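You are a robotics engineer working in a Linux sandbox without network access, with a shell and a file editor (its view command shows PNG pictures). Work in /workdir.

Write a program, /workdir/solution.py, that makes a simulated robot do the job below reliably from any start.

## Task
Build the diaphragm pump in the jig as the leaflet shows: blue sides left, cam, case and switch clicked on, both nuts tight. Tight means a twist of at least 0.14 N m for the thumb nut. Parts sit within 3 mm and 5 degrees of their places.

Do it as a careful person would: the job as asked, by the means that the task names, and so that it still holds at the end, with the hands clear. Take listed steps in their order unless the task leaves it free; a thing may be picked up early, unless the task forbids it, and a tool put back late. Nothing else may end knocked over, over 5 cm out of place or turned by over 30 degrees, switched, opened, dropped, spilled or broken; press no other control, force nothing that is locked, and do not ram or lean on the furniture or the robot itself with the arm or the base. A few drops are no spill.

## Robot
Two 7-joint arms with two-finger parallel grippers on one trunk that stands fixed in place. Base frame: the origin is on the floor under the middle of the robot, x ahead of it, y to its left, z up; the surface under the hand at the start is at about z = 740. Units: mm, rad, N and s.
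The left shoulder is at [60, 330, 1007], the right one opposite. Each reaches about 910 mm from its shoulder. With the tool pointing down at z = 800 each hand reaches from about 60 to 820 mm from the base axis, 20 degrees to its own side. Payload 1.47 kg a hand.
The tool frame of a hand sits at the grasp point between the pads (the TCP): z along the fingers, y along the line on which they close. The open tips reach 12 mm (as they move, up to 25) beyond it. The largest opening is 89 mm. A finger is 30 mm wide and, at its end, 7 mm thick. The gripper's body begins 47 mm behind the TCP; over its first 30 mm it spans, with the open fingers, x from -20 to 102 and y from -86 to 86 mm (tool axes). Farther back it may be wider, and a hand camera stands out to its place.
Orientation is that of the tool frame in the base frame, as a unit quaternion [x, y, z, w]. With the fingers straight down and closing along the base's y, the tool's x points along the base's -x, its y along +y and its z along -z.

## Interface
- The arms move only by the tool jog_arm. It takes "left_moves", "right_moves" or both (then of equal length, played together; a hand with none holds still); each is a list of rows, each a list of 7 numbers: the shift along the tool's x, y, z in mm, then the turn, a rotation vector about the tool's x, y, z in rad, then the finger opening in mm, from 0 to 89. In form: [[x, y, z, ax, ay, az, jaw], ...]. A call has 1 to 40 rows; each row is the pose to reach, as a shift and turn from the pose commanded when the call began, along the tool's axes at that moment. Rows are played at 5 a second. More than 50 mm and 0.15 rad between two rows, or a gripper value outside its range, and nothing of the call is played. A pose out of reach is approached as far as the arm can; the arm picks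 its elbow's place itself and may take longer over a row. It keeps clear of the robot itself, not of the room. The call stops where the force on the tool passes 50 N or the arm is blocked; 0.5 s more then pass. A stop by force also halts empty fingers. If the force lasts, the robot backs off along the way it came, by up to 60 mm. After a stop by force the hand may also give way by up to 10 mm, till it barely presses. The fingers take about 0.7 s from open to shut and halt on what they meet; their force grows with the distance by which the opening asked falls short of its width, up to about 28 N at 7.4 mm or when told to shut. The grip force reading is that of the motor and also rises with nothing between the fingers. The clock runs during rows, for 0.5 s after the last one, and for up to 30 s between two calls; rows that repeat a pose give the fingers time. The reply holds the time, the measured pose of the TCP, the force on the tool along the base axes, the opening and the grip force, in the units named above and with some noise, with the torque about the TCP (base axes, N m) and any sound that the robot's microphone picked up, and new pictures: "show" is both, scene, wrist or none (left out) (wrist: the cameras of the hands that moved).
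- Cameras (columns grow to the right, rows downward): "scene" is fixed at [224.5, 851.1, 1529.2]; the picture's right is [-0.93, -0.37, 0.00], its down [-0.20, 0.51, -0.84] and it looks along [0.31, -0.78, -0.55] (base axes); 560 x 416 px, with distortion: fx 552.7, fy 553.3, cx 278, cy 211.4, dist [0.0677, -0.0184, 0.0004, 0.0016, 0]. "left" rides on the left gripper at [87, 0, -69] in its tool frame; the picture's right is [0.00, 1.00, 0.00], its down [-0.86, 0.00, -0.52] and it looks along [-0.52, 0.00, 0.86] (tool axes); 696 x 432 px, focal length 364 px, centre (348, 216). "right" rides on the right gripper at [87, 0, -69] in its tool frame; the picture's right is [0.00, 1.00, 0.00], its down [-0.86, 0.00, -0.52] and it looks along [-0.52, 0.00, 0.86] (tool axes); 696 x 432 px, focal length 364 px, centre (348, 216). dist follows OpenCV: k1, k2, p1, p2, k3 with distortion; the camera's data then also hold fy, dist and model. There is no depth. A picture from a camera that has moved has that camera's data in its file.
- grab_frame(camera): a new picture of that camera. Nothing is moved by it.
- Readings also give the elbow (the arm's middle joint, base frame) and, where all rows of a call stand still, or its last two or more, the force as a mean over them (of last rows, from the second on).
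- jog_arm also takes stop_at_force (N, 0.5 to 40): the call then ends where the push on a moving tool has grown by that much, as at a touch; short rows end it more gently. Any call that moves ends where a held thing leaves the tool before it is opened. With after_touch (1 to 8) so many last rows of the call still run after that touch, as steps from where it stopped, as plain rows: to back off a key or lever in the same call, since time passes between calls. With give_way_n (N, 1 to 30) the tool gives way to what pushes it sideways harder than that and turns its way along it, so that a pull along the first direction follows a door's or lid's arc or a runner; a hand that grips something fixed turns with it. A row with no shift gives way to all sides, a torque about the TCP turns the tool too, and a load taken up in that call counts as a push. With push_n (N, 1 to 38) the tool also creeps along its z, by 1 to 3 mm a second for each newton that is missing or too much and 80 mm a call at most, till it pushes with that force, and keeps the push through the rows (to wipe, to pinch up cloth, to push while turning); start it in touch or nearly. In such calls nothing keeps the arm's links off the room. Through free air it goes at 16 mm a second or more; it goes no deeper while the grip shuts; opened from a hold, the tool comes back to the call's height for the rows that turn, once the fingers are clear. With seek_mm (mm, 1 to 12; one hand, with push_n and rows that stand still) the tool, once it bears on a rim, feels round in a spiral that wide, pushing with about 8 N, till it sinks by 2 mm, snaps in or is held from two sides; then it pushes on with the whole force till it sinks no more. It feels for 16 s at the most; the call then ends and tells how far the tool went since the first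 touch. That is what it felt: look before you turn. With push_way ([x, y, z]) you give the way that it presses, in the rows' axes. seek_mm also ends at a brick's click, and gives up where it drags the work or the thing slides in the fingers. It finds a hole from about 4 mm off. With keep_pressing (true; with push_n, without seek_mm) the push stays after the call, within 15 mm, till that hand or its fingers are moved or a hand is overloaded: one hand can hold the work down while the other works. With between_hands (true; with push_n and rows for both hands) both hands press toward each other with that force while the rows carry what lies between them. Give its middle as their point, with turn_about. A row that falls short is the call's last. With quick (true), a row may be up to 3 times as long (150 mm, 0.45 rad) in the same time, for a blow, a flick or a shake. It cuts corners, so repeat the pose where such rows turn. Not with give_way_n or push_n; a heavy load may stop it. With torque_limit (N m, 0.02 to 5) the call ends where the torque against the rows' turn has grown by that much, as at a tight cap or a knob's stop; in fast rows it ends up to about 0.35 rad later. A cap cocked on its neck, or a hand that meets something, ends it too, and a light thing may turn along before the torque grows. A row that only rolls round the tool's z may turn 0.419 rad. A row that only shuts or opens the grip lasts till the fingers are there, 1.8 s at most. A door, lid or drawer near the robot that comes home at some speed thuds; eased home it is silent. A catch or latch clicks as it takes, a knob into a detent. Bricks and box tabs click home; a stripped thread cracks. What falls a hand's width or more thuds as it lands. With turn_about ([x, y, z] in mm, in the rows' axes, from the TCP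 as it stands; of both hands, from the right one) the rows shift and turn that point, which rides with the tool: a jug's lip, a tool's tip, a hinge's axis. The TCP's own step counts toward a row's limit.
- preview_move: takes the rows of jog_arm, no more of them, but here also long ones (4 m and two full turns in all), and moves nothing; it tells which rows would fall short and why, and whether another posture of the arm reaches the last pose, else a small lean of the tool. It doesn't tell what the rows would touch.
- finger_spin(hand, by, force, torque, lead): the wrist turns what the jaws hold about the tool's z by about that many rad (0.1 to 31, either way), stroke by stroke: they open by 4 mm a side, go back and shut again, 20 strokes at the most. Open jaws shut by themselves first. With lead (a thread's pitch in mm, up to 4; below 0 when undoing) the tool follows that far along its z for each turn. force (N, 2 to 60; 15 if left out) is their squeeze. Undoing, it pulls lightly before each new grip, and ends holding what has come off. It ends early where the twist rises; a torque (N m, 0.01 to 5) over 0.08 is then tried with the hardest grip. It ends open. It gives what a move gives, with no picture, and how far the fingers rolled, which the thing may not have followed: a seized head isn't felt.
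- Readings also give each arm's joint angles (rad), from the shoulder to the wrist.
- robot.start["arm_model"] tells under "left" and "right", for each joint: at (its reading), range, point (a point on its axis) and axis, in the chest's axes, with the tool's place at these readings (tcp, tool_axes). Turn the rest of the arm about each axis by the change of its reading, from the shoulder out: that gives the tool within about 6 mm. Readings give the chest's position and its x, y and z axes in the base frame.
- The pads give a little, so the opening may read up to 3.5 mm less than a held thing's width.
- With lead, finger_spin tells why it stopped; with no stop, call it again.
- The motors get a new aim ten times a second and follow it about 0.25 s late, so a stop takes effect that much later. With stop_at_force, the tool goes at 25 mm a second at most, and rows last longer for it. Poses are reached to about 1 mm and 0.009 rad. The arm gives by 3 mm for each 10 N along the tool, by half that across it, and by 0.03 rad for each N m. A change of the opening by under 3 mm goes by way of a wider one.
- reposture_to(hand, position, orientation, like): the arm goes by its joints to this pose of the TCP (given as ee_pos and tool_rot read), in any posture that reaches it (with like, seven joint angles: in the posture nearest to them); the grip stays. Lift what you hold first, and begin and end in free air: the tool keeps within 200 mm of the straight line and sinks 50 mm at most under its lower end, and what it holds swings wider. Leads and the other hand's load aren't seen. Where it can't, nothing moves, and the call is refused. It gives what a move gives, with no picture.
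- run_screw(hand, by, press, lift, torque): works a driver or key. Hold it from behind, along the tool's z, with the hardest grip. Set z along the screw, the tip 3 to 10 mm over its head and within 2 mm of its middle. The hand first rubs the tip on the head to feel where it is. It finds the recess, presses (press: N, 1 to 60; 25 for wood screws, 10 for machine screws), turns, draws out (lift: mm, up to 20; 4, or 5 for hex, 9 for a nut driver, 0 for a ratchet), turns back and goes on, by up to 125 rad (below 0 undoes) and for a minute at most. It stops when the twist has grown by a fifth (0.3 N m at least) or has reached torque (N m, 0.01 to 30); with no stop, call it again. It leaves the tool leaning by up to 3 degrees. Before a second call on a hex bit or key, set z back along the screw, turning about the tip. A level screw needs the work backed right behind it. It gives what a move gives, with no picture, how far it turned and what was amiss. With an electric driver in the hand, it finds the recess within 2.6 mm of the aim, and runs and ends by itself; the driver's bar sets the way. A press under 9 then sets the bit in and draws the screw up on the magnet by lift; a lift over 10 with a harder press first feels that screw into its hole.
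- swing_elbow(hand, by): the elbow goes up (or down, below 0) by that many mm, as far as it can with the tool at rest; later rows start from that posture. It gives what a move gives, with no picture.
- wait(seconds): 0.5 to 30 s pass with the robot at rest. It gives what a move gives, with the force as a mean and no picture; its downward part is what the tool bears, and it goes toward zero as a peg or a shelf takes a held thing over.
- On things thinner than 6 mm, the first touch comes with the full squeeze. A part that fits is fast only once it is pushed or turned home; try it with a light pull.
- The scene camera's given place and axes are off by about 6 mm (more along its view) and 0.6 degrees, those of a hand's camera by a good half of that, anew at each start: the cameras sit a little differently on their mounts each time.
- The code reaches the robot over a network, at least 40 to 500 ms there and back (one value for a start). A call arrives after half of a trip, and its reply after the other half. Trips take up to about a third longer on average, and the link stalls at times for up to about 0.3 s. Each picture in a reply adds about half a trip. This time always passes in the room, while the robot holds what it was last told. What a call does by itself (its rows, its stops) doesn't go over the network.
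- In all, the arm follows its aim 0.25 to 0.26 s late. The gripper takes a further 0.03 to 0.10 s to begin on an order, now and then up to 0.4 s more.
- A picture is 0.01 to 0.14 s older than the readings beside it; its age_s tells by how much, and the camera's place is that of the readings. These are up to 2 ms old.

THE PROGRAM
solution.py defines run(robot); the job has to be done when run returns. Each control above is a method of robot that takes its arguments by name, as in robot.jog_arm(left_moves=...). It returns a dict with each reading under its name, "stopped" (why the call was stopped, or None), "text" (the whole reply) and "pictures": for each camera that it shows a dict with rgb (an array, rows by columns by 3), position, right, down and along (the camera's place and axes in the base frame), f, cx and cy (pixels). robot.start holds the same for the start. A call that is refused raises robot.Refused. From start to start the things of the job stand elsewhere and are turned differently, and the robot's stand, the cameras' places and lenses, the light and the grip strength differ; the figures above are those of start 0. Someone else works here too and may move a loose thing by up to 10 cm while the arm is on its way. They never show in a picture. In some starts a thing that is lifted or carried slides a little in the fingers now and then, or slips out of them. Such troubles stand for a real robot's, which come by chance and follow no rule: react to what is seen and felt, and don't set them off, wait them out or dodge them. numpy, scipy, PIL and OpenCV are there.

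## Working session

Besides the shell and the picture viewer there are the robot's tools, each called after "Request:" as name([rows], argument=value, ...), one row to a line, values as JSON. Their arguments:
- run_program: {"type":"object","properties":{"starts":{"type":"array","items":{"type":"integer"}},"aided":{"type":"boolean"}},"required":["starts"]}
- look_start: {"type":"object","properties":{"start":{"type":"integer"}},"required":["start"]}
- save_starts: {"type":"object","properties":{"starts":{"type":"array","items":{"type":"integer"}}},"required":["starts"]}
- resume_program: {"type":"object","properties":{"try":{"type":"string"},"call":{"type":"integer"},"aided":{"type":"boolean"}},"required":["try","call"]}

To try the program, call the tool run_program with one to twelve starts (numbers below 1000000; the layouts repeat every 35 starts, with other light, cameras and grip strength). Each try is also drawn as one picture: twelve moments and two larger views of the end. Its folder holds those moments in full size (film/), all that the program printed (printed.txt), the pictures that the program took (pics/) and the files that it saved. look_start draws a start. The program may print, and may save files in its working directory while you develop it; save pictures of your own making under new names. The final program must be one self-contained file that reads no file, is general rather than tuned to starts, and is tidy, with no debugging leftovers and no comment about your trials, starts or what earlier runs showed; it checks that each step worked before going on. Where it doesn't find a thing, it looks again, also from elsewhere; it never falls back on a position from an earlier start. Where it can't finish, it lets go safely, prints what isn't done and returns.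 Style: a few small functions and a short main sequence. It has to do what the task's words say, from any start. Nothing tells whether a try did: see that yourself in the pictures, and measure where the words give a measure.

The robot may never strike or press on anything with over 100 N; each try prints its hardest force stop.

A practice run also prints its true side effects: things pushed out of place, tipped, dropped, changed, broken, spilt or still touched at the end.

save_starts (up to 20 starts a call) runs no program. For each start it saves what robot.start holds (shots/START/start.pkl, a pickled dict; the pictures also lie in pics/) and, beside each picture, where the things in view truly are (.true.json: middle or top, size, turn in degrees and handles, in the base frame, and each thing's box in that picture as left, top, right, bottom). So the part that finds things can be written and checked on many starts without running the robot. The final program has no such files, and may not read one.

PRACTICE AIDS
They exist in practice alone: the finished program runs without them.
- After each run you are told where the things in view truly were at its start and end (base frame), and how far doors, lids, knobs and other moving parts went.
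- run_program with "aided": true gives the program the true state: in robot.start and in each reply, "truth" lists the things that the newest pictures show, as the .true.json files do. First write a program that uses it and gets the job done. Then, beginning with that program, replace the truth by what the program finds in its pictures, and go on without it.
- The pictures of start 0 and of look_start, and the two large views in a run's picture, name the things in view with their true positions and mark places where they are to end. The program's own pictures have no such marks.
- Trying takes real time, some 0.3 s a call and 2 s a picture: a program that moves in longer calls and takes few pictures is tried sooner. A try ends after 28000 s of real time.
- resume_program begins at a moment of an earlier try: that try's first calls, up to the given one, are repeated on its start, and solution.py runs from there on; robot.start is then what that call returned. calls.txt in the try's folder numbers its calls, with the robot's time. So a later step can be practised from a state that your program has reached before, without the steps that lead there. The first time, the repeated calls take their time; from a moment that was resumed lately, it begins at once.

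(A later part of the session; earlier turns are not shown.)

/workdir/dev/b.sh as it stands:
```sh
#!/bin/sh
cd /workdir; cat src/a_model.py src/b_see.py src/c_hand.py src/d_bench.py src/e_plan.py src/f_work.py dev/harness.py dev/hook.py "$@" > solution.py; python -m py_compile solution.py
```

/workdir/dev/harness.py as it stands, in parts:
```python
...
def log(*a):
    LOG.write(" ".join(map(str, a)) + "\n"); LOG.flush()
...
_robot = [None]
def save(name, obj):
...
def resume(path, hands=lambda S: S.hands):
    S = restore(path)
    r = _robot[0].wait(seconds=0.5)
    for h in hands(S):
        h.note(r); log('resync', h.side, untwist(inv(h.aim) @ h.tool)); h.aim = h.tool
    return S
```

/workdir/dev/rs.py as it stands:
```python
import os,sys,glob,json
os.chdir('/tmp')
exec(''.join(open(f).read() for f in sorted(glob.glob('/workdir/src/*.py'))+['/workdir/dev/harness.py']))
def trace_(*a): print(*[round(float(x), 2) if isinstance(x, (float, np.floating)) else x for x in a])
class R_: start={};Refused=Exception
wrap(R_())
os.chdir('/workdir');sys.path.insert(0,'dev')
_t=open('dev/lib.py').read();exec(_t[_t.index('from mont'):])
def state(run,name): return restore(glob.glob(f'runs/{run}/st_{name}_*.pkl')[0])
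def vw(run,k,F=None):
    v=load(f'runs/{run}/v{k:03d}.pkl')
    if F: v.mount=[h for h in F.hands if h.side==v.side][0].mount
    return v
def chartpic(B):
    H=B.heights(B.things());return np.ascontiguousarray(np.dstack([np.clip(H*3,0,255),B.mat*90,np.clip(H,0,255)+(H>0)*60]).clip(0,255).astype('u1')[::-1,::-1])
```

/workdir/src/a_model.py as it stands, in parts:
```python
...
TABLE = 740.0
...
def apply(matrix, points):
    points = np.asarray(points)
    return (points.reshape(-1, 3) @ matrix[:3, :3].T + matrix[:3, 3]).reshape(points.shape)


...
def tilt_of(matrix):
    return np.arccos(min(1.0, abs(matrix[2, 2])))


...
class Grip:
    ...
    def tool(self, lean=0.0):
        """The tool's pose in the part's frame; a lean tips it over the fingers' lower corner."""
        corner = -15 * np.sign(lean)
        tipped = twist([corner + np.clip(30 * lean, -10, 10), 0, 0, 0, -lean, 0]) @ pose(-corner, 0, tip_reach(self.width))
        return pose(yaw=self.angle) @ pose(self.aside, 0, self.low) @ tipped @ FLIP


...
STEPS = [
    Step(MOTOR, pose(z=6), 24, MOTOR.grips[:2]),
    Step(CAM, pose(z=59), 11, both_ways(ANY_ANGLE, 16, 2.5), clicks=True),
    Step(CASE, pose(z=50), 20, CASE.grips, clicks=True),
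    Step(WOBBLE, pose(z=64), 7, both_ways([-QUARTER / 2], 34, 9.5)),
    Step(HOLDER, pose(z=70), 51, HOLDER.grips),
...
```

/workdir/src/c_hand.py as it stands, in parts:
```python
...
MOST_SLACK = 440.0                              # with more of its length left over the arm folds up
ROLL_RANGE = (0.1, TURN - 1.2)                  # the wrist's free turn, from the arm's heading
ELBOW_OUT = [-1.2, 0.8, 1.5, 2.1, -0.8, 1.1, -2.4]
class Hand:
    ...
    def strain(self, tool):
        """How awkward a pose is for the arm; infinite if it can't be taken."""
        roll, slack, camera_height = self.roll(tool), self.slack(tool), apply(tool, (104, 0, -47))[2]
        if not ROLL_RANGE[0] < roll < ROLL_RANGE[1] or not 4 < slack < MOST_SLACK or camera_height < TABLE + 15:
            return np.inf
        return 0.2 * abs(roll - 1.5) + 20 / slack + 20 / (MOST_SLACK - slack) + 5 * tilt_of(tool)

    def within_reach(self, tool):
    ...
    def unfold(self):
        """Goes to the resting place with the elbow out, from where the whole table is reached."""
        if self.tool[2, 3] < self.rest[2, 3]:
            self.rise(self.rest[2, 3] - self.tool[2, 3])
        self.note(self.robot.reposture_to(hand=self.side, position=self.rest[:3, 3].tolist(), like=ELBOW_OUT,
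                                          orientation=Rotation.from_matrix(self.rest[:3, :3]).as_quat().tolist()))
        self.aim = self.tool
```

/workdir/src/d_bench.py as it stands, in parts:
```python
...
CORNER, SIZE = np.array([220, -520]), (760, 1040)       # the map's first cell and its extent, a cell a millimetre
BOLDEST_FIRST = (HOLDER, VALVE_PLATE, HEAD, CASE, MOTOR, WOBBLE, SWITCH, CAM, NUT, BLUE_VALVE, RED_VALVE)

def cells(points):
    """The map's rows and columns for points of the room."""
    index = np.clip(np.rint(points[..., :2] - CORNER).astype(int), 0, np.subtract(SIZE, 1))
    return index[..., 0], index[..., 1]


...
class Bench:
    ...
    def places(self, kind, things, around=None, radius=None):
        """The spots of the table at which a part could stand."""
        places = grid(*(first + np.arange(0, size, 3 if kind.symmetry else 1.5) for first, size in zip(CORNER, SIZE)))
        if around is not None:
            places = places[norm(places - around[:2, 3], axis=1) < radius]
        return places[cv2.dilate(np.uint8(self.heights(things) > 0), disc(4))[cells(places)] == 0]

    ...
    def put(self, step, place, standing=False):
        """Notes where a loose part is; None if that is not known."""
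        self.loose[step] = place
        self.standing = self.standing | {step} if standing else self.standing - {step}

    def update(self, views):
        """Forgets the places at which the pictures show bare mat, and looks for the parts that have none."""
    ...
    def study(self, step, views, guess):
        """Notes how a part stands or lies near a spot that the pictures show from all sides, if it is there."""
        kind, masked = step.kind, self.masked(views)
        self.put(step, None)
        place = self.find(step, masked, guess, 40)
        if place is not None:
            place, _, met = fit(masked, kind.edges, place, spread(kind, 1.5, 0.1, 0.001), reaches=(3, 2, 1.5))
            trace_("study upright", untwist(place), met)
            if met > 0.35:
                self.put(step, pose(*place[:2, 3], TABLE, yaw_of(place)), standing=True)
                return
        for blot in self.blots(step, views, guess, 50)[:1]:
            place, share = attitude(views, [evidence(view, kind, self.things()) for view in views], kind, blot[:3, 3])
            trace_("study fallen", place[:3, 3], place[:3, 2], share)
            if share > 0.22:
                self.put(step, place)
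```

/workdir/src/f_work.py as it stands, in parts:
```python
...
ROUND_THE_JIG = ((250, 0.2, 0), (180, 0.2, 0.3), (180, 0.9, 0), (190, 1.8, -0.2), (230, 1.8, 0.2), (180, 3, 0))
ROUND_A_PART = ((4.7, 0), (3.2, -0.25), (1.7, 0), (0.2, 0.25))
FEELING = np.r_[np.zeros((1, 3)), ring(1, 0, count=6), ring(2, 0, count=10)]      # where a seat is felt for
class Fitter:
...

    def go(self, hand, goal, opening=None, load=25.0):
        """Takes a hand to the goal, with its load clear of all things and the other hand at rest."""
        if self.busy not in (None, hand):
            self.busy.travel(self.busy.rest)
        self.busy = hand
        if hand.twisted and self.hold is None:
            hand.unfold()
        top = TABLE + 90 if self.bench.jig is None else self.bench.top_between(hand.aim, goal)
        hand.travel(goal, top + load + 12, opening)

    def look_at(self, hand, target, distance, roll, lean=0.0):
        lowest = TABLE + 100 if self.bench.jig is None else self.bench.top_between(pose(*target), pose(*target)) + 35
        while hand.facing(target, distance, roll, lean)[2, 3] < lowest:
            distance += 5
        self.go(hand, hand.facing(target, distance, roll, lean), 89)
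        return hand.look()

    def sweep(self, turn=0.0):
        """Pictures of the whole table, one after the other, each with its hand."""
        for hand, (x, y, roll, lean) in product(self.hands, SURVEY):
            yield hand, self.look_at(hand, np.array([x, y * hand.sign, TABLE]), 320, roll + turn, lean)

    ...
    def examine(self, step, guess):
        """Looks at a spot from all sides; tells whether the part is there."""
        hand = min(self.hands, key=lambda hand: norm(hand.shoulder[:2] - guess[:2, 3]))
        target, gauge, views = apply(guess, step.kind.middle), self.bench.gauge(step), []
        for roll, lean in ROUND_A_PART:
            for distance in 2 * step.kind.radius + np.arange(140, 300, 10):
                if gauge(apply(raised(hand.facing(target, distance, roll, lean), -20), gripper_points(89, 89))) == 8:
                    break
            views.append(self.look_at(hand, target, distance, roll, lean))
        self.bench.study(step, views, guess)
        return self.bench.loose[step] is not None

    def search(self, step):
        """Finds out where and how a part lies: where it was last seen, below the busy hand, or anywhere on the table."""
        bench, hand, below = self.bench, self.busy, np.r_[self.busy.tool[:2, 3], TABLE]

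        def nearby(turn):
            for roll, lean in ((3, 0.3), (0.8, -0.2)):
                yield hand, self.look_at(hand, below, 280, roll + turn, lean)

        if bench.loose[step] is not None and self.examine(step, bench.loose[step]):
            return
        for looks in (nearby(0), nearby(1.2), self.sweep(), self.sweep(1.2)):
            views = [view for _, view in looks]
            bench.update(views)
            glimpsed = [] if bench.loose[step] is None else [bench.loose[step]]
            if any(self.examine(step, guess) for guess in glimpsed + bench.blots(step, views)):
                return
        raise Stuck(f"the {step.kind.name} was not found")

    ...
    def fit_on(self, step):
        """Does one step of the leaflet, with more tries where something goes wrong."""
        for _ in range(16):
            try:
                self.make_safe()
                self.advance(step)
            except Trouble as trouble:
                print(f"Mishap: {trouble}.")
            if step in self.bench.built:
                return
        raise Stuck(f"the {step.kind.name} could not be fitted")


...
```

```bash
cd /workdir && for s in 12 21 3; do echo "=== $s"; awk '/DROPPED motor/{f=1} f{print} /FOUND motor/{if(f) exit}' runs/029_start$s/log.txt | grep -v TWISTED | cut -c1-150 | awk '/view/{printf "%s ", $2; next} {print}' | head -50; done; cat /tmp/b.py
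```

```text
=== 12
##### DROPPED motor
   TRUTH {'name': 'large motor', 'centre': [385.0, -176.0, 758.0], 'size': [35.0, 30.0, 64.0], 'yaw': -57.0, 'tilt': 90, 'foot_top_z': [735.0, 781.0]}
73 74 [329] blot [ 388. -174.  740.] 0.46
[329] blot [ 482. -370.  740.] 0.42
[329] blot [ 516. -390.  740.] 0.42
75 76 77 78 [345] blot [ 386. -174.  740.] 0.47
[345] study fallen [ 412.7  -159.18  757.96] [-0.85 -0.53  0.  ] 0.15
79 80 81 82 [358] blot [ 464. -376.  740.] 0.1
[358] study fallen [ 485.07 -402.06  740.4 ] [0.02 0.   1.  ] -0.39
83 84 85 86 [371] blot [ 494. -380.  740.] 0.17
[371] study fallen [ 505.32 -389.1   803.5 ] [-0.14  0.08 -0.99] -0.27
87 88 [379] blot [ 350. -364.  740.] 0.42
[379] blot [ 386. -178.  740.] 0.38
[379] blot [ 320. -388.  740.] 0.23
89 90 91 92 93 94 95 96 [408] blot [ 386. -174.  740.] 0.48
[408] study fallen [ 412.66 -158.82  757.94] [-0.84 -0.54  0.01] 0.14
97 98 99 100 [421] blot [ 338. -374.  740.] 0.09
[421] study fallen [ 333.25 -382.51  740.12] [-0.    0.01  1.  ] -0.74
101 102 103 104 105 106 107 108 109 110 111 112 113 114 [467] blot [ 386. -174.  740.] 0.56
[467] blot [ 890. -246.  740.] 0.36
[467] blot [ 960. -312.  740.] 0.35
115 116 117 118 [482] blot [ 386. -174.  740.] 0.47
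[482] study fallen [ 411.39 -157.3   757.98] [-0.83 -0.55  0.01] 0.14
   #486 t1587 jog_arm right {} pos [ 868.8 -257.6  861. ] F [-8.3 -2.1  6.8] T [ 0.06 -0.39  0.1 ] w 85.7 g 0.1 | stops so far: 1, the hardest at 53 N
   #488 t1590 jog_arm right {} pos [ 867.1 -259.4  859.9] F [-8.2 -0.6  6.3] T [ 0.08 -0.37  0.04] w 86.0 g 0.1 | stops so far: 2, the hardest at 53 N
TRAVEL FAILED right goal [ 859.03 -254.21  837.91] roll 4.692647976875427 tilt 0.40000000000000163 at [ 867.1 -259.4  859.9] 4.704940106998037 0.47240
## TROUBLE the right hand did not get where it was going
119 120 [495] blot [ 830. -258.  740.] 0.48
[495] blot [772. -52. 740.] 0.42
[495] blot [ 868. -260.  740.] 0.39
121 122 123 124 [508] blot [ 824. -250.  740.] 0.48
[508] blot [ 874. -248.  740.] 0.37
[508] study fallen [ 872.09 -244.37  757.73] [-1.    0.02 -0.  ] 0.66
## FOUND motor 90 [ 872.09 -244.37  757.73] true ([385.0, -176.0, 758.0], 90)
=== 21
##### DROPPED motor
   TRUTH {'name': 'large motor', 'centre': [544.0, -268.0, 758.0], 'size': [35.0, 30.0, 64.0], 'yaw': 56.0, 'tilt': 90, 'foot_top_z': [736.0, 780.0]}
97 98 [433] blot [ 544. -272.  740.] 0.44
[433] blot [ 320. -394.  740.] 0.44
[433] blot [ 430. -480.  740.] 0.31
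99 100 101 102 [446] blot [ 540. -268.  740.] 0.52
[446] study fallen [ 517.24 -250.42  757.93] [ 0.83 -0.56  0.  ] 0.19
103 104 105 106 [459] blot [ 540. -266.  740.] 0.52
[459] study fallen [ 517.68 -250.23  757.98] [ 0.83 -0.56  0.  ] 0.19
107 108 109 110 [472] blot [ 310. -418.  740.] 0.14
[472] study fallen [ 306.95 -455.2   746.01] [-0.1   0.33  0.94] -0.3
111 112 113 114 [485] blot [ 448. -520.  740.] 0.1
[485] blot [ 444. -460.  740.] 0.09
[485] study fallen [ 494.06 -512.5   803.98] [-0.07  0.02 -1.  ] -0.24
115 116 [492] blot [ 540. -270.  740.] 0.44
[492] blot [ 340. -390.  740.] 0.43
[492] blot [ 698. -360.  740.] 0.21
117 118 119 120 [504] blot [ 540. -268.  740.] 0.53
[504] study fallen [ 517.05 -250.11  757.92] [ 0.83 -0.56  0.  ] 0.2
121 122 123 124 [517] blot [ 322. -436.  740.] 0.12
[517] study fallen [ 318.14 -454.54  748.08] [-0.18  0.41  0.89] -0.24
125 126 127 128 129 130 131 132 133 134 135 136 137 138 139 140 141 142 [576] blot [ 542. -268.  740.] 0.6
[576] blot [896. 218. 740.] 0.27
[576] blot [ 748. -520.  740.] 0.27
143 144 145 146 [589] blot [ 542. -268.  740.] 0.53
[589] study fallen [ 516.72 -250.68  757.98] [ 0.84 -0.54 -0.  ] 0.18
147 148 149 150 [602] blot [ 540. -268.  740.] 0.54
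[602] study fallen [ 516.55 -251.05  757.99] [ 0.84 -0.55  0.  ] 0.21
151 152 153 154 [616] blot [906. 262. 740.] 0.2
[616] blot [896. 216. 740.] 0.18
[616] study fallen [873.66 308.69 755.95] [ 0.85 -0.52  0.04] 0.95
## FOUND motor 87 [873.66 308.69 755.95] true ([544.0, -268.0, 758.0], 90)
=== 3
##### DROPPED motor
   TRUTH {'name': 'large motor', 'centre': [452.0, -179.0, 758.0], 'size': [35.0, 30.0, 64.0], 'yaw': 72.0, 'tilt': 90, 'foot_top_z': [740.0, 775.0]}
69 70 [286] blot [ 454. -178.  740.] 0.53
[286] blot [ 538. -328.  740.] 0.36
[286] blot [ 592. -406.  740.] 0.34
71 72 73 74 [302] blot [ 454. -178.  740.] 0.48
[302] study fallen [ 483.59 -172.83  758.49] [-0.98 -0.22 -0.01] 0.11
75 76 77 78 [315] blot [ 508. -330.  740.] 0.09
[315] study fallen [ 526.7  -348.73  740.72] [ 0.05 -0.    1.  ] -0.4
79 80 81 82 [328] blot [ 566. -374.  740.] 0.14
[328] study fallen [ 576.61 -371.8   740.41] [ 0.02 -0.02  1.  ] -0.1
83 84 [336] blot [ 450. -180.  740.] 0.49
[336] blot [ 418. -396.  740.] 0.42
[336] blot [ 440. -364.  740.] 0.35
85 86 87 88 [352] blot [ 454. -178.  740.] 0.48
[352] study fallen [ 482.94 -172.65  757.98] [-0.98 -0.22 -0.  ] 0.11
89 90 91 92 93 94 95 96 97 98 99 100 101 102 103 104 105 106 107 108 109 110 [424] blot [ 454. -180.  740.] 0.6
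[424] blot [ 764. -322.  740.] 0.33
[424] blot [890. 268. 740.] 0.32
111 112 113 114 [439] blot [ 454. -178.  740.] 0.48
[439] study fallen [ 483.08 -172.19  758.  ] [-0.97 -0.23  0.  ] 0.11
115 116 117 118 [452] blot [ 720. -334.  740.] 0.15
[452] blot [ 758. -336.  740.] 0.09
[452] study fallen [ 713.13 -337.26  804.01] [-0.06  0.01 -1.  ] -0.19
119 120    #462 t1304 jog_arm left {} pos [861.4 274.1 868.3] F [-0.4 -1.6  0.1] T [ 0.01 -0.02  0.02] w 88.9 g 0.0 | stops so far: 1, the hardest at 50 N sto
TRAVEL FAILED left goal [858.25 267.36 840.79] roll 1.7135551140769647 tilt 0.3800000000000009 at [861.4 274.1 868.3] 2.6712218693617147 0.40054213595
## TROUBLE the left hand was stopped on its way
121 122 [469] blot [884. 262. 740.] 0.16
123 124 125 126 [482] blot [898. 290. 740.] 0.2
[482] blot [862. 306. 740.] 0.11
[482] blot [842. 260. 740.] 0.09
[482] study fallen [911.77 331.3  804.  ] [ 0.06 -0.01 -1.  ] 0.36
## FOUND motor 176 [911.77 331.3  804.  ] true ([452.0, -179.0, 758.0], 90)
exec(open('/workdir/dev/drops.py').read())
def tl(P): return np.degrees(np.arccos(np.clip(P[2,2],-1,1)))
L=[]
def trace_(*a): L.append(a)
for i,r in enumerate(D):
    if i%2!=int(sys.argv[1]): continue
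    F=state(r['run'],f"drop{r['step']}");B=F.bench;st=STEPS[r['step']];k=st.kind;B.standing=set();B.loose[st]=None
    V=[vw(r['run'],j) for j in r['views']];c=np.array(r['last']['centre']);t=time.time()
    L.clear();bl=B.blots(st,V[:1]);far=' '.join(f"{norm((a[1]-c)[:2]):.0f}:{a[2]:.2f}" for a in L)
    L.clear();B.study(st,V[1:],pose(*c[:2],TABLE));P=B.loose[st]
    near=' '.join(f"{norm((a[1]-c)[:2]):.0f}:{a[2]:.2f}" if a[0]=='blot' else f"{a[0][6]}{a[-1]:.2f}" for a in L)
    ok=P is not None and abs(tl(P)-r['last']['tilt'])<12 and norm((apply(P,(0,0,k.points[:,2].max()/2))-c)[:2])<4 and (st in B.standing)==(r['last']['tilt']<5)
    print(f"{k.name[:6]:6s} {i:2d} {r['last']['tilt']:3d}",far,'|',near,'' if ok else f"BAD {P is not None and round(tl(P))}",flush=True)
```

```bash
cd /workdir && cat dev/mont.py dev/lib.py dev/drops.py && export OMP_NUM_THREADS=1 && cat > /tmp/m.py <<'E'
exec(open('/workdir/dev/rs.py').read())
rows=[]
for run,ks in (('029_start12',(75,76,77,78)),('029_start21',(99,100,101,102)),('029_start3',(71,72,73,74))):
    V=[vw(run,k) for k in ks]
    rows.append(np.hstack([v.rgb[90:340,200:500] for v in V]))
    rows.append(np.hstack([np.dstack([np.float32(v.colours[c])*255 for c in ('light','mat','dark')]).astype('u1')[90:340,200:500] for v in V]))
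from PIL import Image
Image.fromarray(np.vstack(rows)).save('/tmp/m.png')
E
python /tmp/m.py
```

```text
import sys,cv2,numpy as np
def mont(files,out,cols=3,scale=1.0):
    ims=[cv2.imread(f) if isinstance(f,str) else f for f in files]
    ims=[cv2.resize(i,None,fx=scale,fy=scale,interpolation=cv2.INTER_AREA if scale<1 else cv2.INTER_CUBIC) for i in ims]
    h=max(i.shape[0] for i in ims);w=max(i.shape[1] for i in ims)
    rows=(len(ims)+cols-1)//cols
    M=np.zeros((rows*h,cols*w,3),np.uint8)
    for k,i in enumerate(ims):
        M[k//cols*h:k//cols*h+i.shape[0],k%cols*w:k%cols*w+i.shape[1]]=i
    cv2.imwrite(out,M)
if __name__=='__main__':
    mont(sys.argv[4:],sys.argv[1],int(sys.argv[2]),float(sys.argv[3]))
import sys,pickle,json,time,os,glob;sys.path.insert(0,'/workdir/dev')
exec(open('/workdir/src/a_model.py').read()+open('/workdir/src/b_see.py').read())
from mont import mont
np.set_printoptions(precision=2,suppress=True,linewidth=170)
K={'large motor':MOTOR,'wobble plate':WOBBLE,'diaphragm holder':HOLDER,'valve plate':VALVE_PLATE,'blue inlet valve':BLUE_VALVE,'red outlet valve':RED_VALVE,'pump head':HEAD,'brass cam':CAM,'crank case':CASE,'thumb nut':NUT,'pressure switch':SWITCH}
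def load(f):
    d=pickle.load(open(f,'rb'));v=View(d['pic'],d['tool'],d['mount'],d['opening']);v.side=d['side'];v.truth=d.get('truth');v.opening=d['opening'];return v
def bgr(v): return np.ascontiguousarray(v.rgb.astype('u1')[...,::-1])
def crop(v,centre,half=60,scale=4,draw=(),gain=1.0):
    c=v.project(np.array([centre],float))[0]
    M=np.array([[scale,0,(half-c[0])*scale],[0,scale,(half-c[1])*scale]])
    im=cv2.warpAffine(np.clip(v.rgb[...,::-1]*gain,0,255).astype('u1'),M,(2*half*scale,2*half*scale),flags=cv2.INTER_CUBIC)
    for pts,col in draw:
        for p in v.project(pts).reshape(-1,2):
            q=M@np.r_[p,1];cv2.circle(im,(int(round(q[0])),int(round(q[1]))),1,col,-1)
    return im
def truth(s):
    return json.load(open(f'/workdir/shots/{s%35}/pics/000_scene.true.json'))['things']
exec(open('/workdir/dev/rs.py').read())
D=[]
for d in sorted(glob.glob('runs/026_*')):
    for l in open(d+'/log.txt'):
        if l.startswith('DROP'):
            r=json.loads(l[5:]);r['run']=d[5:];r['kind']=STEPS[r['step']].kind;D.append(r)
def shot(i,j,px=200,size=None):
    r=D[i];v=vw(r['run'],r['views'][j]);c=r['last']['centre'];k=r['kind']
    h=int((size or max(k.radius*1.5,k.points[:,2].max()*.8))*364/norm(v.eye-c))
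    im=cv2.resize(crop(v,c,h,4),(px,px));cv2.putText(im,f"{i}",(3,14),0,.5,(0,255,255),1);return im
PAL=dict(mat=(0,60,0),light=(255,255,255),dark=(70,70,70),red=(255,0,0),blue=(0,0,255),orange=(255,128,0),brass=(220,220,0),green=(0,255,0))
def cls(i,j,px=200):
    r=D[i];v=vw(r['run'],r['views'][j]);c=r['last']['centre'];k=r['kind']
    v.rgb=sum(np.float32(v.colours[n])[...,None]*np.float32(PAL[n]) for n in PAL)
    h=int(max(k.radius*1.5,k.points[:,2].max()*.8)*364/norm(v.eye-c))
    return cv2.resize(crop(v,c,h,4),(px,px))
def over(i,j,P,px=200):
    r=D[i];v=vw(r['run'],r['views'][j]);c=r['last']['centre'];k=r['kind']
    h=int(max(k.radius*1.5,k.points[:,2].max()*.8)*364/norm(v.eye-c));sc=max(1,round(px/2/h))
    im=cv2.resize(crop(v,c,h,sc,[(apply(P,k.points),(0,255,255))]),(px,px));cv2.putText(im,f"{i}",(3,14),0,.5,(0,255,255),1);return im
```

View /tmp/m.png

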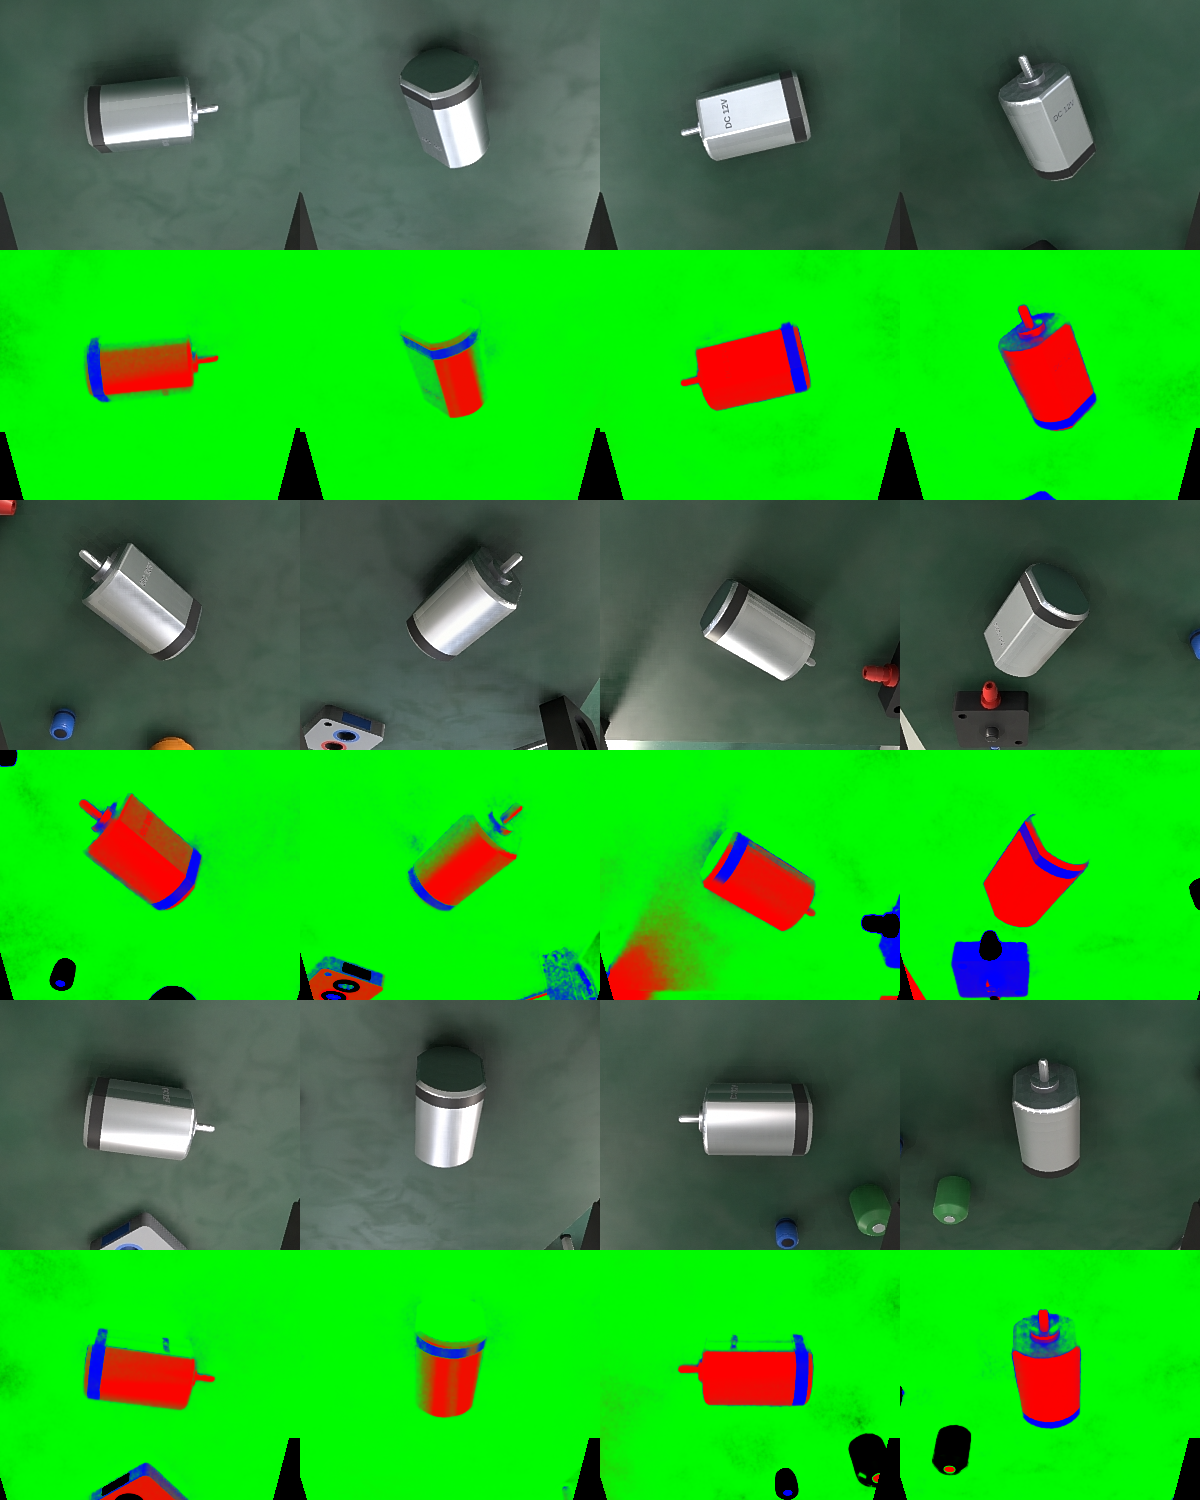

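```bash
cd /workdir && export OMP_NUM_THREADS=1 && cat > /tmp/m.py <<'E'
exec(open('/workdir/dev/rs.py').read())
from PIL import Image
rows=[]
for run,pt,ks in (('029_start12',(872,-244),(121,123)),('029_start21',(896,218),(151,153)),('029_start3',(890,268),(123,125))):
    F=state(run,'survey');c=chartpic(F.bench)
    r,cc=cells(np.array(pt,float));cv2.circle(c,(int(SIZE[1]-1-cc),int(SIZE[0]-1-r)),8,(255,255,0),2)
    c=cv2.resize(c,(591,432))
    rows.append(np.hstack([c]+[cv2.resize(vw(run,k).rgb.astype('u1'),(500,432)) for k in ks]))
Image.fromarray(np.vstack(rows)).save('/tmp/m.png')
E
python /tmp/m.py
```

```text
(no output)
```

View /tmp/m.png

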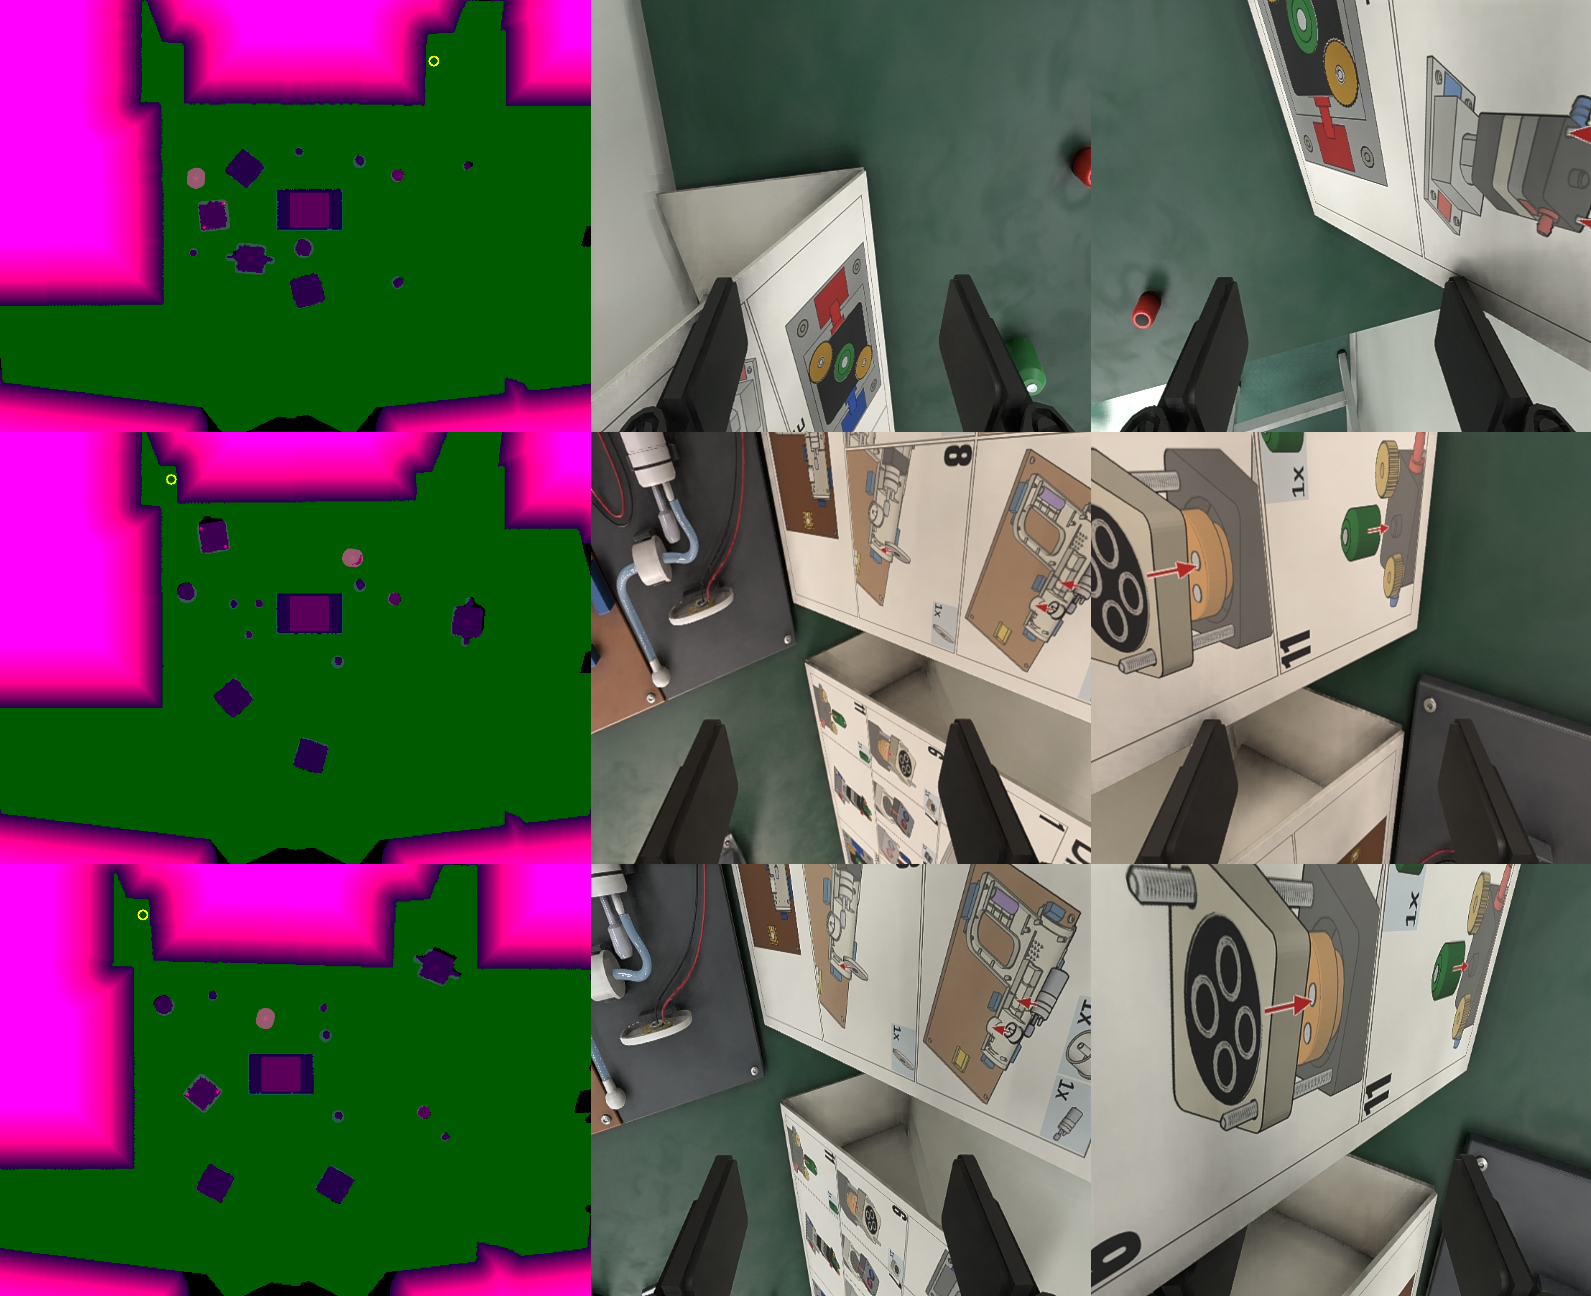

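```bash
cd /workdir && grep -E 'TRAVEL FAILED' runs/029_start21/log.txt | head -2 | cut -c200-700; grep -A12 '## EXC' runs/029_start21/log.txt | head -40 | cut -c1-250; tail -3 runs/029_start12/calls.txt; ls runs/029_start12/*.pkl | grep st_; ls runs | tail -5
```

```text
57, 1.576, -0.99] -> [-0.52, 1.445, 1.71, 1.672, -1.445, 1.677, -0.939] [333.8, -428.3, 1047.9] | right joints allow a turn about the tool's z of: [4.014, -2.094] stopped in row 8 (right hand): the held thing left the tool; the commanded pose is now the measured one
4, 1.616, -1.079] -> [-0.599, 1.731, 1.651, 2.293, -2.189, 1.204, -0.023] [327.5, 448.0, 964.3] | left joints allow a turn about the tool's z of: [5.061, -3.142] heard: thud stopped in row 16 (left hand): the held thing left the tool; the commanded pose is now the measured one
## EXC y", line 1054, in go
    hand.travel(goal, top + load + 12, opening)
    ~~~~~~~~~~~^^^^^^^^^^^^^^^^^^^^^^^^^^^^^^^^
  File "solution.py", line 1433, in _logged_travel
    _travel(self, goal, *a, **k)
    ~~~~~~~^^^^^^^^^^^^^^^^^^^^^
  File "solution.py", line 685, in travel
    raise Trouble(f"the {self.side} hand was stopped on its way")
<run_path>.Trouble: the right hand was stopped on its way

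[96] plan pressure switch right [ 685.99 -173.97   -1.18] roll 1.42 lean 0.0 cost 0.33 goal (array([499.96, -84.59, 740.  ]), np.float64(1.0))
   view 29 right call 99
[99] hover [ 0.31  0.38 -0.   -0.    0.   -0.  ] [0.92, 0.96]
--
## EXC py", line 1054, in go
    hand.travel(goal, top + load + 12, opening)
    ~~~~~~~~~~~^^^^^^^^^^^^^^^^^^^^^^^^^^^^^^^^
  File "solution.py", line 1433, in _logged_travel
    _travel(self, goal, *a, **k)
    ~~~~~~~^^^^^^^^^^^^^^^^^^^^^
  File "solution.py", line 685, in travel
    raise Trouble(f"the {self.side} hand was stopped on its way")
<run_path>.Trouble: the left hand was stopped on its way

[195] plan thumb nut right [ 709.06 -113.56   -0.39] roll 0.71 lean 0.0 cost 0.75 goal (array([ 399.96, -124.59,  740.  ]), np.float64(1.0))
   TRUTH {'name': 'brass cam', 'centre': [613.0, -19.0, 747.0], 'size': [16.0, 16.0, 11.0], 'yaw': -129.0, 'tilt': 90, 'foot_top_z': [737.0, 758.0]}
   view 51 right call 199
--
## EXC }, **options))
              ~~~~~~~~~~~~~~~~~~^^^^^^^^^^^^^^^^^^^^^^^^^^^^^^^^^^^^^^^^^^^
  File "solution.py", line 1378, in call
    r = f(**kw)
           ~~~~~~~~~~~~^^
Refused: row 1 steps farther than a row can; nothing moved

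[340] plan blue inlet valve left [622.62  82.03   1.18] roll 1.59 lean 0.0 cost 0.27 goal (array([ 479.96, -224.59,  740.  ]), np.float64(1.0))
799 2591.0 s jog_arm
800 2592.4 s wait
801 2592.9 s grab_frame
runs/029_start12/st_fallen0_508.pkl
runs/029_start12/st_fallen0_539.pkl
runs/029_start12/st_fallen0_565.pkl
runs/029_start12/st_fallen10_205.pkl
runs/029_start12/st_fallen10_230.pkl
runs/029_start12/st_fallen11_596.pkl
runs/029_start12/st_fallen2_289.pkl
runs/029_start12/st_fallen3_652.pkl
runs/029_start12/st_fallen6_714.pkl
runs/029_start12/st_fallen6_740.pkl
runs/029_start12/st_fallen9_115.pkl
runs/029_start12/st_fallen9_144.pkl
runs/029_start12/st_survey_84.pkl
028_start3
029_start12
029_start21
029_start3
029_start8
```

```bash
cd /workdir && awk '/DROPPED blue/{f=1} f{print}' runs/029_start3/log.txt | grep -v -E 'TWISTED|view' | cut -c1-230 | head -30
```

```text
##### DROPPED blue inlet valve
   TRUTH {'name': 'blue inlet valve', 'centre': [469.0, -100.0, 748.0], 'size': [14.0, 14.0, 16.0], 'yaw': -164.0, 'tilt': 180, 'foot_top_z': [740.0, 756.0]}
[692] blot [ 468. -100.  740.] 0.6
[705] blot [ 468. -100.  740.] 0.63
[705] blot [440. -82. 740.] 0.19
[705] study fallen [ 469.32 -100.27  756.03] [ 0.  0. -1.] 0.64
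## FOUND blue inlet valve 180 [ 469.32 -100.27  756.03] true ([469.0, -100.0, 748.0], 180)
== saved fallen6 at call 705
[705] plan blue inlet valve right [ 469.32 -100.27    0.01] roll 3.0 lean 0.3 cost 9.88 goal (array([442.39,  43.05, 750.96]), np.float64(-0.17))
   #707 t2020 jog_arm right {'stop_at_force': 6} pos [479.6 -92.  786.1] F [-1.   0.2  0.4] T [ 0.    0.01 -0.01] w 26.4 g 0.0 | stops so far: 2, the hardest at 53 N
   #708 t2021 jog_arm right {'stop_at_force': 6} pos [478.9 -92.5 770.9] F [ 0.2 -0.2 -0.3] T [ 0.   -0.01  0.  ] w 26.4 g 0.2 | stops so far: 2, the hardest at 53 N
   width 14 13.5
   #712 t2033 jog_arm right {'stop_at_force': 3} pos [431.9  40.2 764.7] F [-0.3  0.4  0. ] T [ 0.    0.02 -0.03] w 13.5 g 28.3 | stops so far: 2, the hardest at 53 N stopped in row 7 (right hand): the force on the tool changed by
   TRUTH {'name': 'blue inlet valve', 'centre': [448.0, 45.0, 747.0], 'size': [14.0, 14.0, 16.0], 'yaw': 104.0, 'tilt': 90, 'foot_top_z': [738.0, 755.0]}
[733] blot [448.  44. 740.] 0.67
[733] study fallen [440.96  43.15 746.94] [0.97 0.25 0.02] 0.7
## FOUND blue inlet valve 89 [440.96  43.15 746.94] true ([448.0, 45.0, 747.0], 90)
== saved fallen6 at call 733
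[733] plan blue inlet valve right [440.96  43.15  -0.83] roll 2.08 lean 0.0 cost 29.3 goal (array([ 488.68, -127.04,  746.94]), np.float64(0.02))
   #736 t2111 jog_arm right {'stop_at_force': 6} pos [449.1  43.7 783.4] F [-0.7  0.   0.3] T [0.02 0.01 0.  ] w 28.6 g 0.0 | stops so far: 2, the hardest at 53 N
   #737 t2113 jog_arm right {'stop_at_force': 6} pos [448.8  43.5 768.1] F [-0.6  1.1 -0.4] T [-0.01  0.   -0.03] w 28.6 g 0.0 | stops so far: 2, the hardest at 53 N
   width 16 16.0
   #744 t2128 jog_arm right {'stop_at_force': 3} pos [ 488.3 -135.9  768.7] F [-0.8 -0.3  1.6] T [-0.07 -0.03  0.  ] w 16.0 g 28.3 | stops so far: 2, the hardest at 53 N stopped in row 7 (right hand): the force on the tool changed
   TRUTH {'name': 'blue inlet valve', 'centre': [490.0, -135.0, 747.0], 'size': [14.0, 14.0, 16.0], 'yaw': 10.0, 'tilt': 90, 'foot_top_z': [738.0, 755.0]}
[759] blot [ 490. -136.  740.] 0.64
[759] study fallen [ 488.25 -127.48  746.95] [ 0.19 -0.98  0.  ] 0.72
## FOUND blue inlet valve 90 [ 488.25 -127.48  746.95] true ([490.0, -135.0, 747.0], 90)
== saved fallen6 at call 759
[759] plan blue inlet valve left [ 488.25 -127.48    2.19] roll 2.59 lean 0.1 cost 8.34 goal (array([ 487.58, -133.39,  742.5 ]), np.float64(0.93))
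   #762 t2177 jog_arm left {'stop_at_force': 6} pos [ 491.4 -145.3  795.3] F [-0.3  0.2  0.1] T [ 0.01  0.03 -0.06] w 26.2 g 0.1 | stops so far: 2, the hardest at 53 N stopped in row 13 (left hand): the force on the tool changed b
```

```bash
cd /workdir && python - <<'E'
import re
def sub(f,a,b):
    s=open(f).read(); assert s.count(a)==1,(f,a,s.count(a)); open(f,'w').write(s.replace(a,b))
sub('src/d_bench.py','            if share > 0.22:','            if share > 0:')
sub('src/d_bench.py','''        if around is not None:
            score *= norm(feet[..., :2] - around[:2, 3], axis=2) < radius
''','''        score *= (np.abs(feet[..., :2] - self.jig[:2, 3] - WORK_AREA[0]) < WORK_AREA[1]).all(2)
        if around is not None:
            score *= norm(feet[..., :2] - around[:2, 3], axis=2) < radius
''')
sub('src/d_bench.py','BOLDEST_FIRST =','WORK_AREA = ((-100, 0), (315, 345))                     # from the jig: the middle and half extent of where things may fall\nBOLDEST_FIRST =')
sub('src/c_hand.py','''        if not ROLL_RANGE[0] < roll < ROLL_RANGE[1] or not 4 < slack < MOST_SLACK or camera_height < TABLE + 15:
            return np.inf
        return 0.2 * abs(roll - 1.5) + 20 / slack + 20 / (MOST_SLACK - slack) + 5 * tilt_of(tool)
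''','''        if not (ROLL_RANGE[0] < roll < ROLL_RANGE[1] and 4 < slack < MOST_SLACK):
            return np.inf
        if camera_height < TABLE + 15 or -self.sign * tool[1, 3] > MOST_ACROSS:
            return np.inf
        return 0.2 * abs(roll - 1.5) + 20 / slack + 20 / (MOST_SLACK - slack) + 5 * tilt_of(tool)
''')
sub('src/c_hand.py','ROLL_RANGE =','MOST_ACROSS = 150.0                             # farther over the middle it would meet the other hand at rest\nROLL_RANGE =')
sub('src/f_work.py','ROUND_A_PART = ((4.7, 0), (3.2, -0.25), (1.7, 0), (0.2, 0.25))','ROUND_A_PART = ((0.2, 0.25), (1.6, 0), (3.0, -0.25), (4.4, 0))')
sub('src/f_work.py','''        hand = min(self.hands, key=lambda hand: norm(hand.shoulder[:2] - guess[:2, 3]))
        target, gauge, views = apply(guess, step.kind.middle), self.bench.gauge(step), []
''','''        target, gauge, views = apply(guess, step.kind.middle), self.bench.gauge(step), []
        hand = self.nearest(target)
''')
sub('src/f_work.py','''        self.bench.study(step, views, guess)
''','''        self.bench.update(views)
        self.bench.study(step, views, guess)
''')
sub('src/f_work.py','''        bench, hand, below = self.bench, self.busy, np.r_[self.busy.tool[:2, 3], TABLE]

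        def nearby(turn):
            for roll, lean in ((3, 0.3), (0.8, -0.2)):
                yield hand, self.look_at(hand, below, 280, roll + turn, lean)
''','''        bench, below = self.bench, np.r_[self.busy.tool[:2, 3], TABLE]

        def nearby(turn):
            hand = self.nearest(below)
            for roll, lean in ((3, 0.3), (0.8, -0.2)):
                yield hand, self.look_at(hand, below, 280, roll + turn, lean)
''')
sub('src/f_work.py','''    def go(self, hand, goal''','''    def nearest(self, point):
        return min(self.hands, key=lambda hand: norm(hand.shoulder - point))

    def go(self, hand, goal''')
sub('src/f_work.py','''            except Trouble as trouble:
''','''            except (Trouble, self.busy.robot.Refused) as trouble:
''')
E
cat > dev/x_cam.py <<'E'

def _run(robot):
    F = resume('/workdir/runs/029_start12/st_survey_84.pkl'); B = F.bench
    _robot[0].n = 802
    F.busy = F.hands[0]
    for h in F.hands: h.unfold()
    views = [v for _, v in F.sweep()]
    for st in STEPS: B.put(st, None)
    B.update(views)
    B.standing = {s for s, p in B.loose.items() if p is not None}
    log([(s.kind.name, p is not None and p[:2, 3]) for s, p in B.loose.items()])
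    for step in STEPS:
        F.fit_on(step)
E
sh dev/b.sh dev/x_cam.py
```

```text
(no output)
```

Request:
resume_program(try="029_start12", call=801, aided=true)

```text
start 12: the program crashed; ended at 4411 s after 707 calls; force stops 1, the hardest at 54 N; side effects: dp case is still touched; picture: runs/030_start12/film.png
truly, at the start (base frame, mm): large motor middle [665.0, 175.0, 772.0], turned -1.0 degrees; wobble plate middle [542.0, -14.0, 748.0], turned -167.0 degrees; diaphragm holder middle [468.0, -21.0, 747.0], turned 106.0 degrees; valve plate middle [682.0, 89.0, 746.0], turned -131.0 degrees; blue inlet valve middle [534.0, 179.0, 748.0], turned -135.0 degrees; red outlet valve middle [687.0, -301.0, 748.0], turned -37.0 degrees; pump head middle [524.0, 80.0, 751.0], turned -94.0 degrees; brass cam middle [712.0, -6.0, 745.0], turned 12.0 degrees; crank case middle [600.0, 144.0, 775.0], turned -84.0 degrees; thumb nut middle [695.0, -112.0, 747.0], turned 92.0 degrees; thumb nut middle [482.0, -180.0, 747.0], turned 65.0 degrees; pressure switch middle [672.0, -180.0, 753.0], turned 34.0 degrees; piped intake weight middle [657.0, 264.0, 757.0], turned 90.0 degrees; short intake tube middle [662.0, 315.0, 760.0]; piped bottle collar middle [693.0, 342.0, 770.0], turned -90.0 degrees; leaded lamp plate middle [717.0, 305.0, 770.0], turned -90.0 degrees
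truly, at the end (base frame, mm): large motor middle [610.0, -25.0, 778.0], turned 90.0 degrees; wobble plate middle [539.0, -9.0, 748.0], turned -168.0 degrees; diaphragm holder middle [468.0, -21.0, 747.0], turned 106.0 degrees; valve plate middle [350.0, -46.0, 746.0], turned 178.0 degrees; blue inlet valve middle [534.0, 179.0, 748.0], turned -135.0 degrees; red outlet valve middle [687.0, -301.0, 748.0], turned -37.0 degrees; pump head middle [524.0, 80.0, 751.0], turned -94.0 degrees; crank case middle [610.0, -25.0, 826.0], turned 91.0 degrees; thumb nut middle [411.0, -129.0, 747.0], turned 158.0 degrees; pressure switch middle [398.0, -150.0, 751.0], turned 76.0 degrees; pump leaflet middle [849.0, -35.0, 873.0], turned -74.0 degrees; pump clamp middle [495.0, 590.0, 752.0], turned -90.0 degrees; short intake tube middle [662.0, 315.0, 760.0]; leaded battery cell middle [667.0, 438.0, 765.0], turned -180.0 degrees; red cell wire middle [684.0, 422.0, 757.0]; black cell wire middle [686.0, 417.0, 757.0]
Mishap: there is no room to take hold of the cam.
Mishap: there is no room to take hold of the cam.
Mishap: the cam did not click on.
Mishap: the wobble plate slid in the fingers.
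Mishap: the fingers met something on the way to the wobble plate.
Mishap: the fingers met something on the way to the wobble plate.
Mishap: the fingers met something on the way to the wobble plate.
Mishap: the wobble plate slid in the fingers.
Mishap: the wobble plate slid in the fingers.
Mishap: the fingers met something on the way to the wobble plate.
Mishap: the fingers met something on the way to the wobble plate.
Mishap: the fingers met something on the way to the wobble plate.
Mishap: the fingers met something on the way to the wobble plate.
Mishap: the wobble plate slid in the fingers.
Mishap: the wobble plate slid in the fingers.
Mishap: the fingers met something on the way to the wobble plate.
Mishap: the fingers met something on the way to the wobble plate.
Mishap: the fingers met something on the way to the wobble plate.
Mishap: the fingers met something on the way to the wobble plate.
Traceback (most recent call last):
  File "solution.py", line 1473, in run
    _run(wrap(robot))
    ~~~~^^^^^^^^^^^^^
  File "solution.py", line 1489, in _run
    F.fit_on(step)
    ~~~~~~~~^^^^^^
  File "solution.py", line 1467, in _saved_fit_on
    _fit_on(self, step)
    ~~~~~~~^^^^^^^^^^^^
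  File "solution.py", line 1353, in fit_on
    raise Stuck(f"the {step.kind.name} could not be fitted")
<run_path>.Stuck: the wobble plate could not be fitted
```

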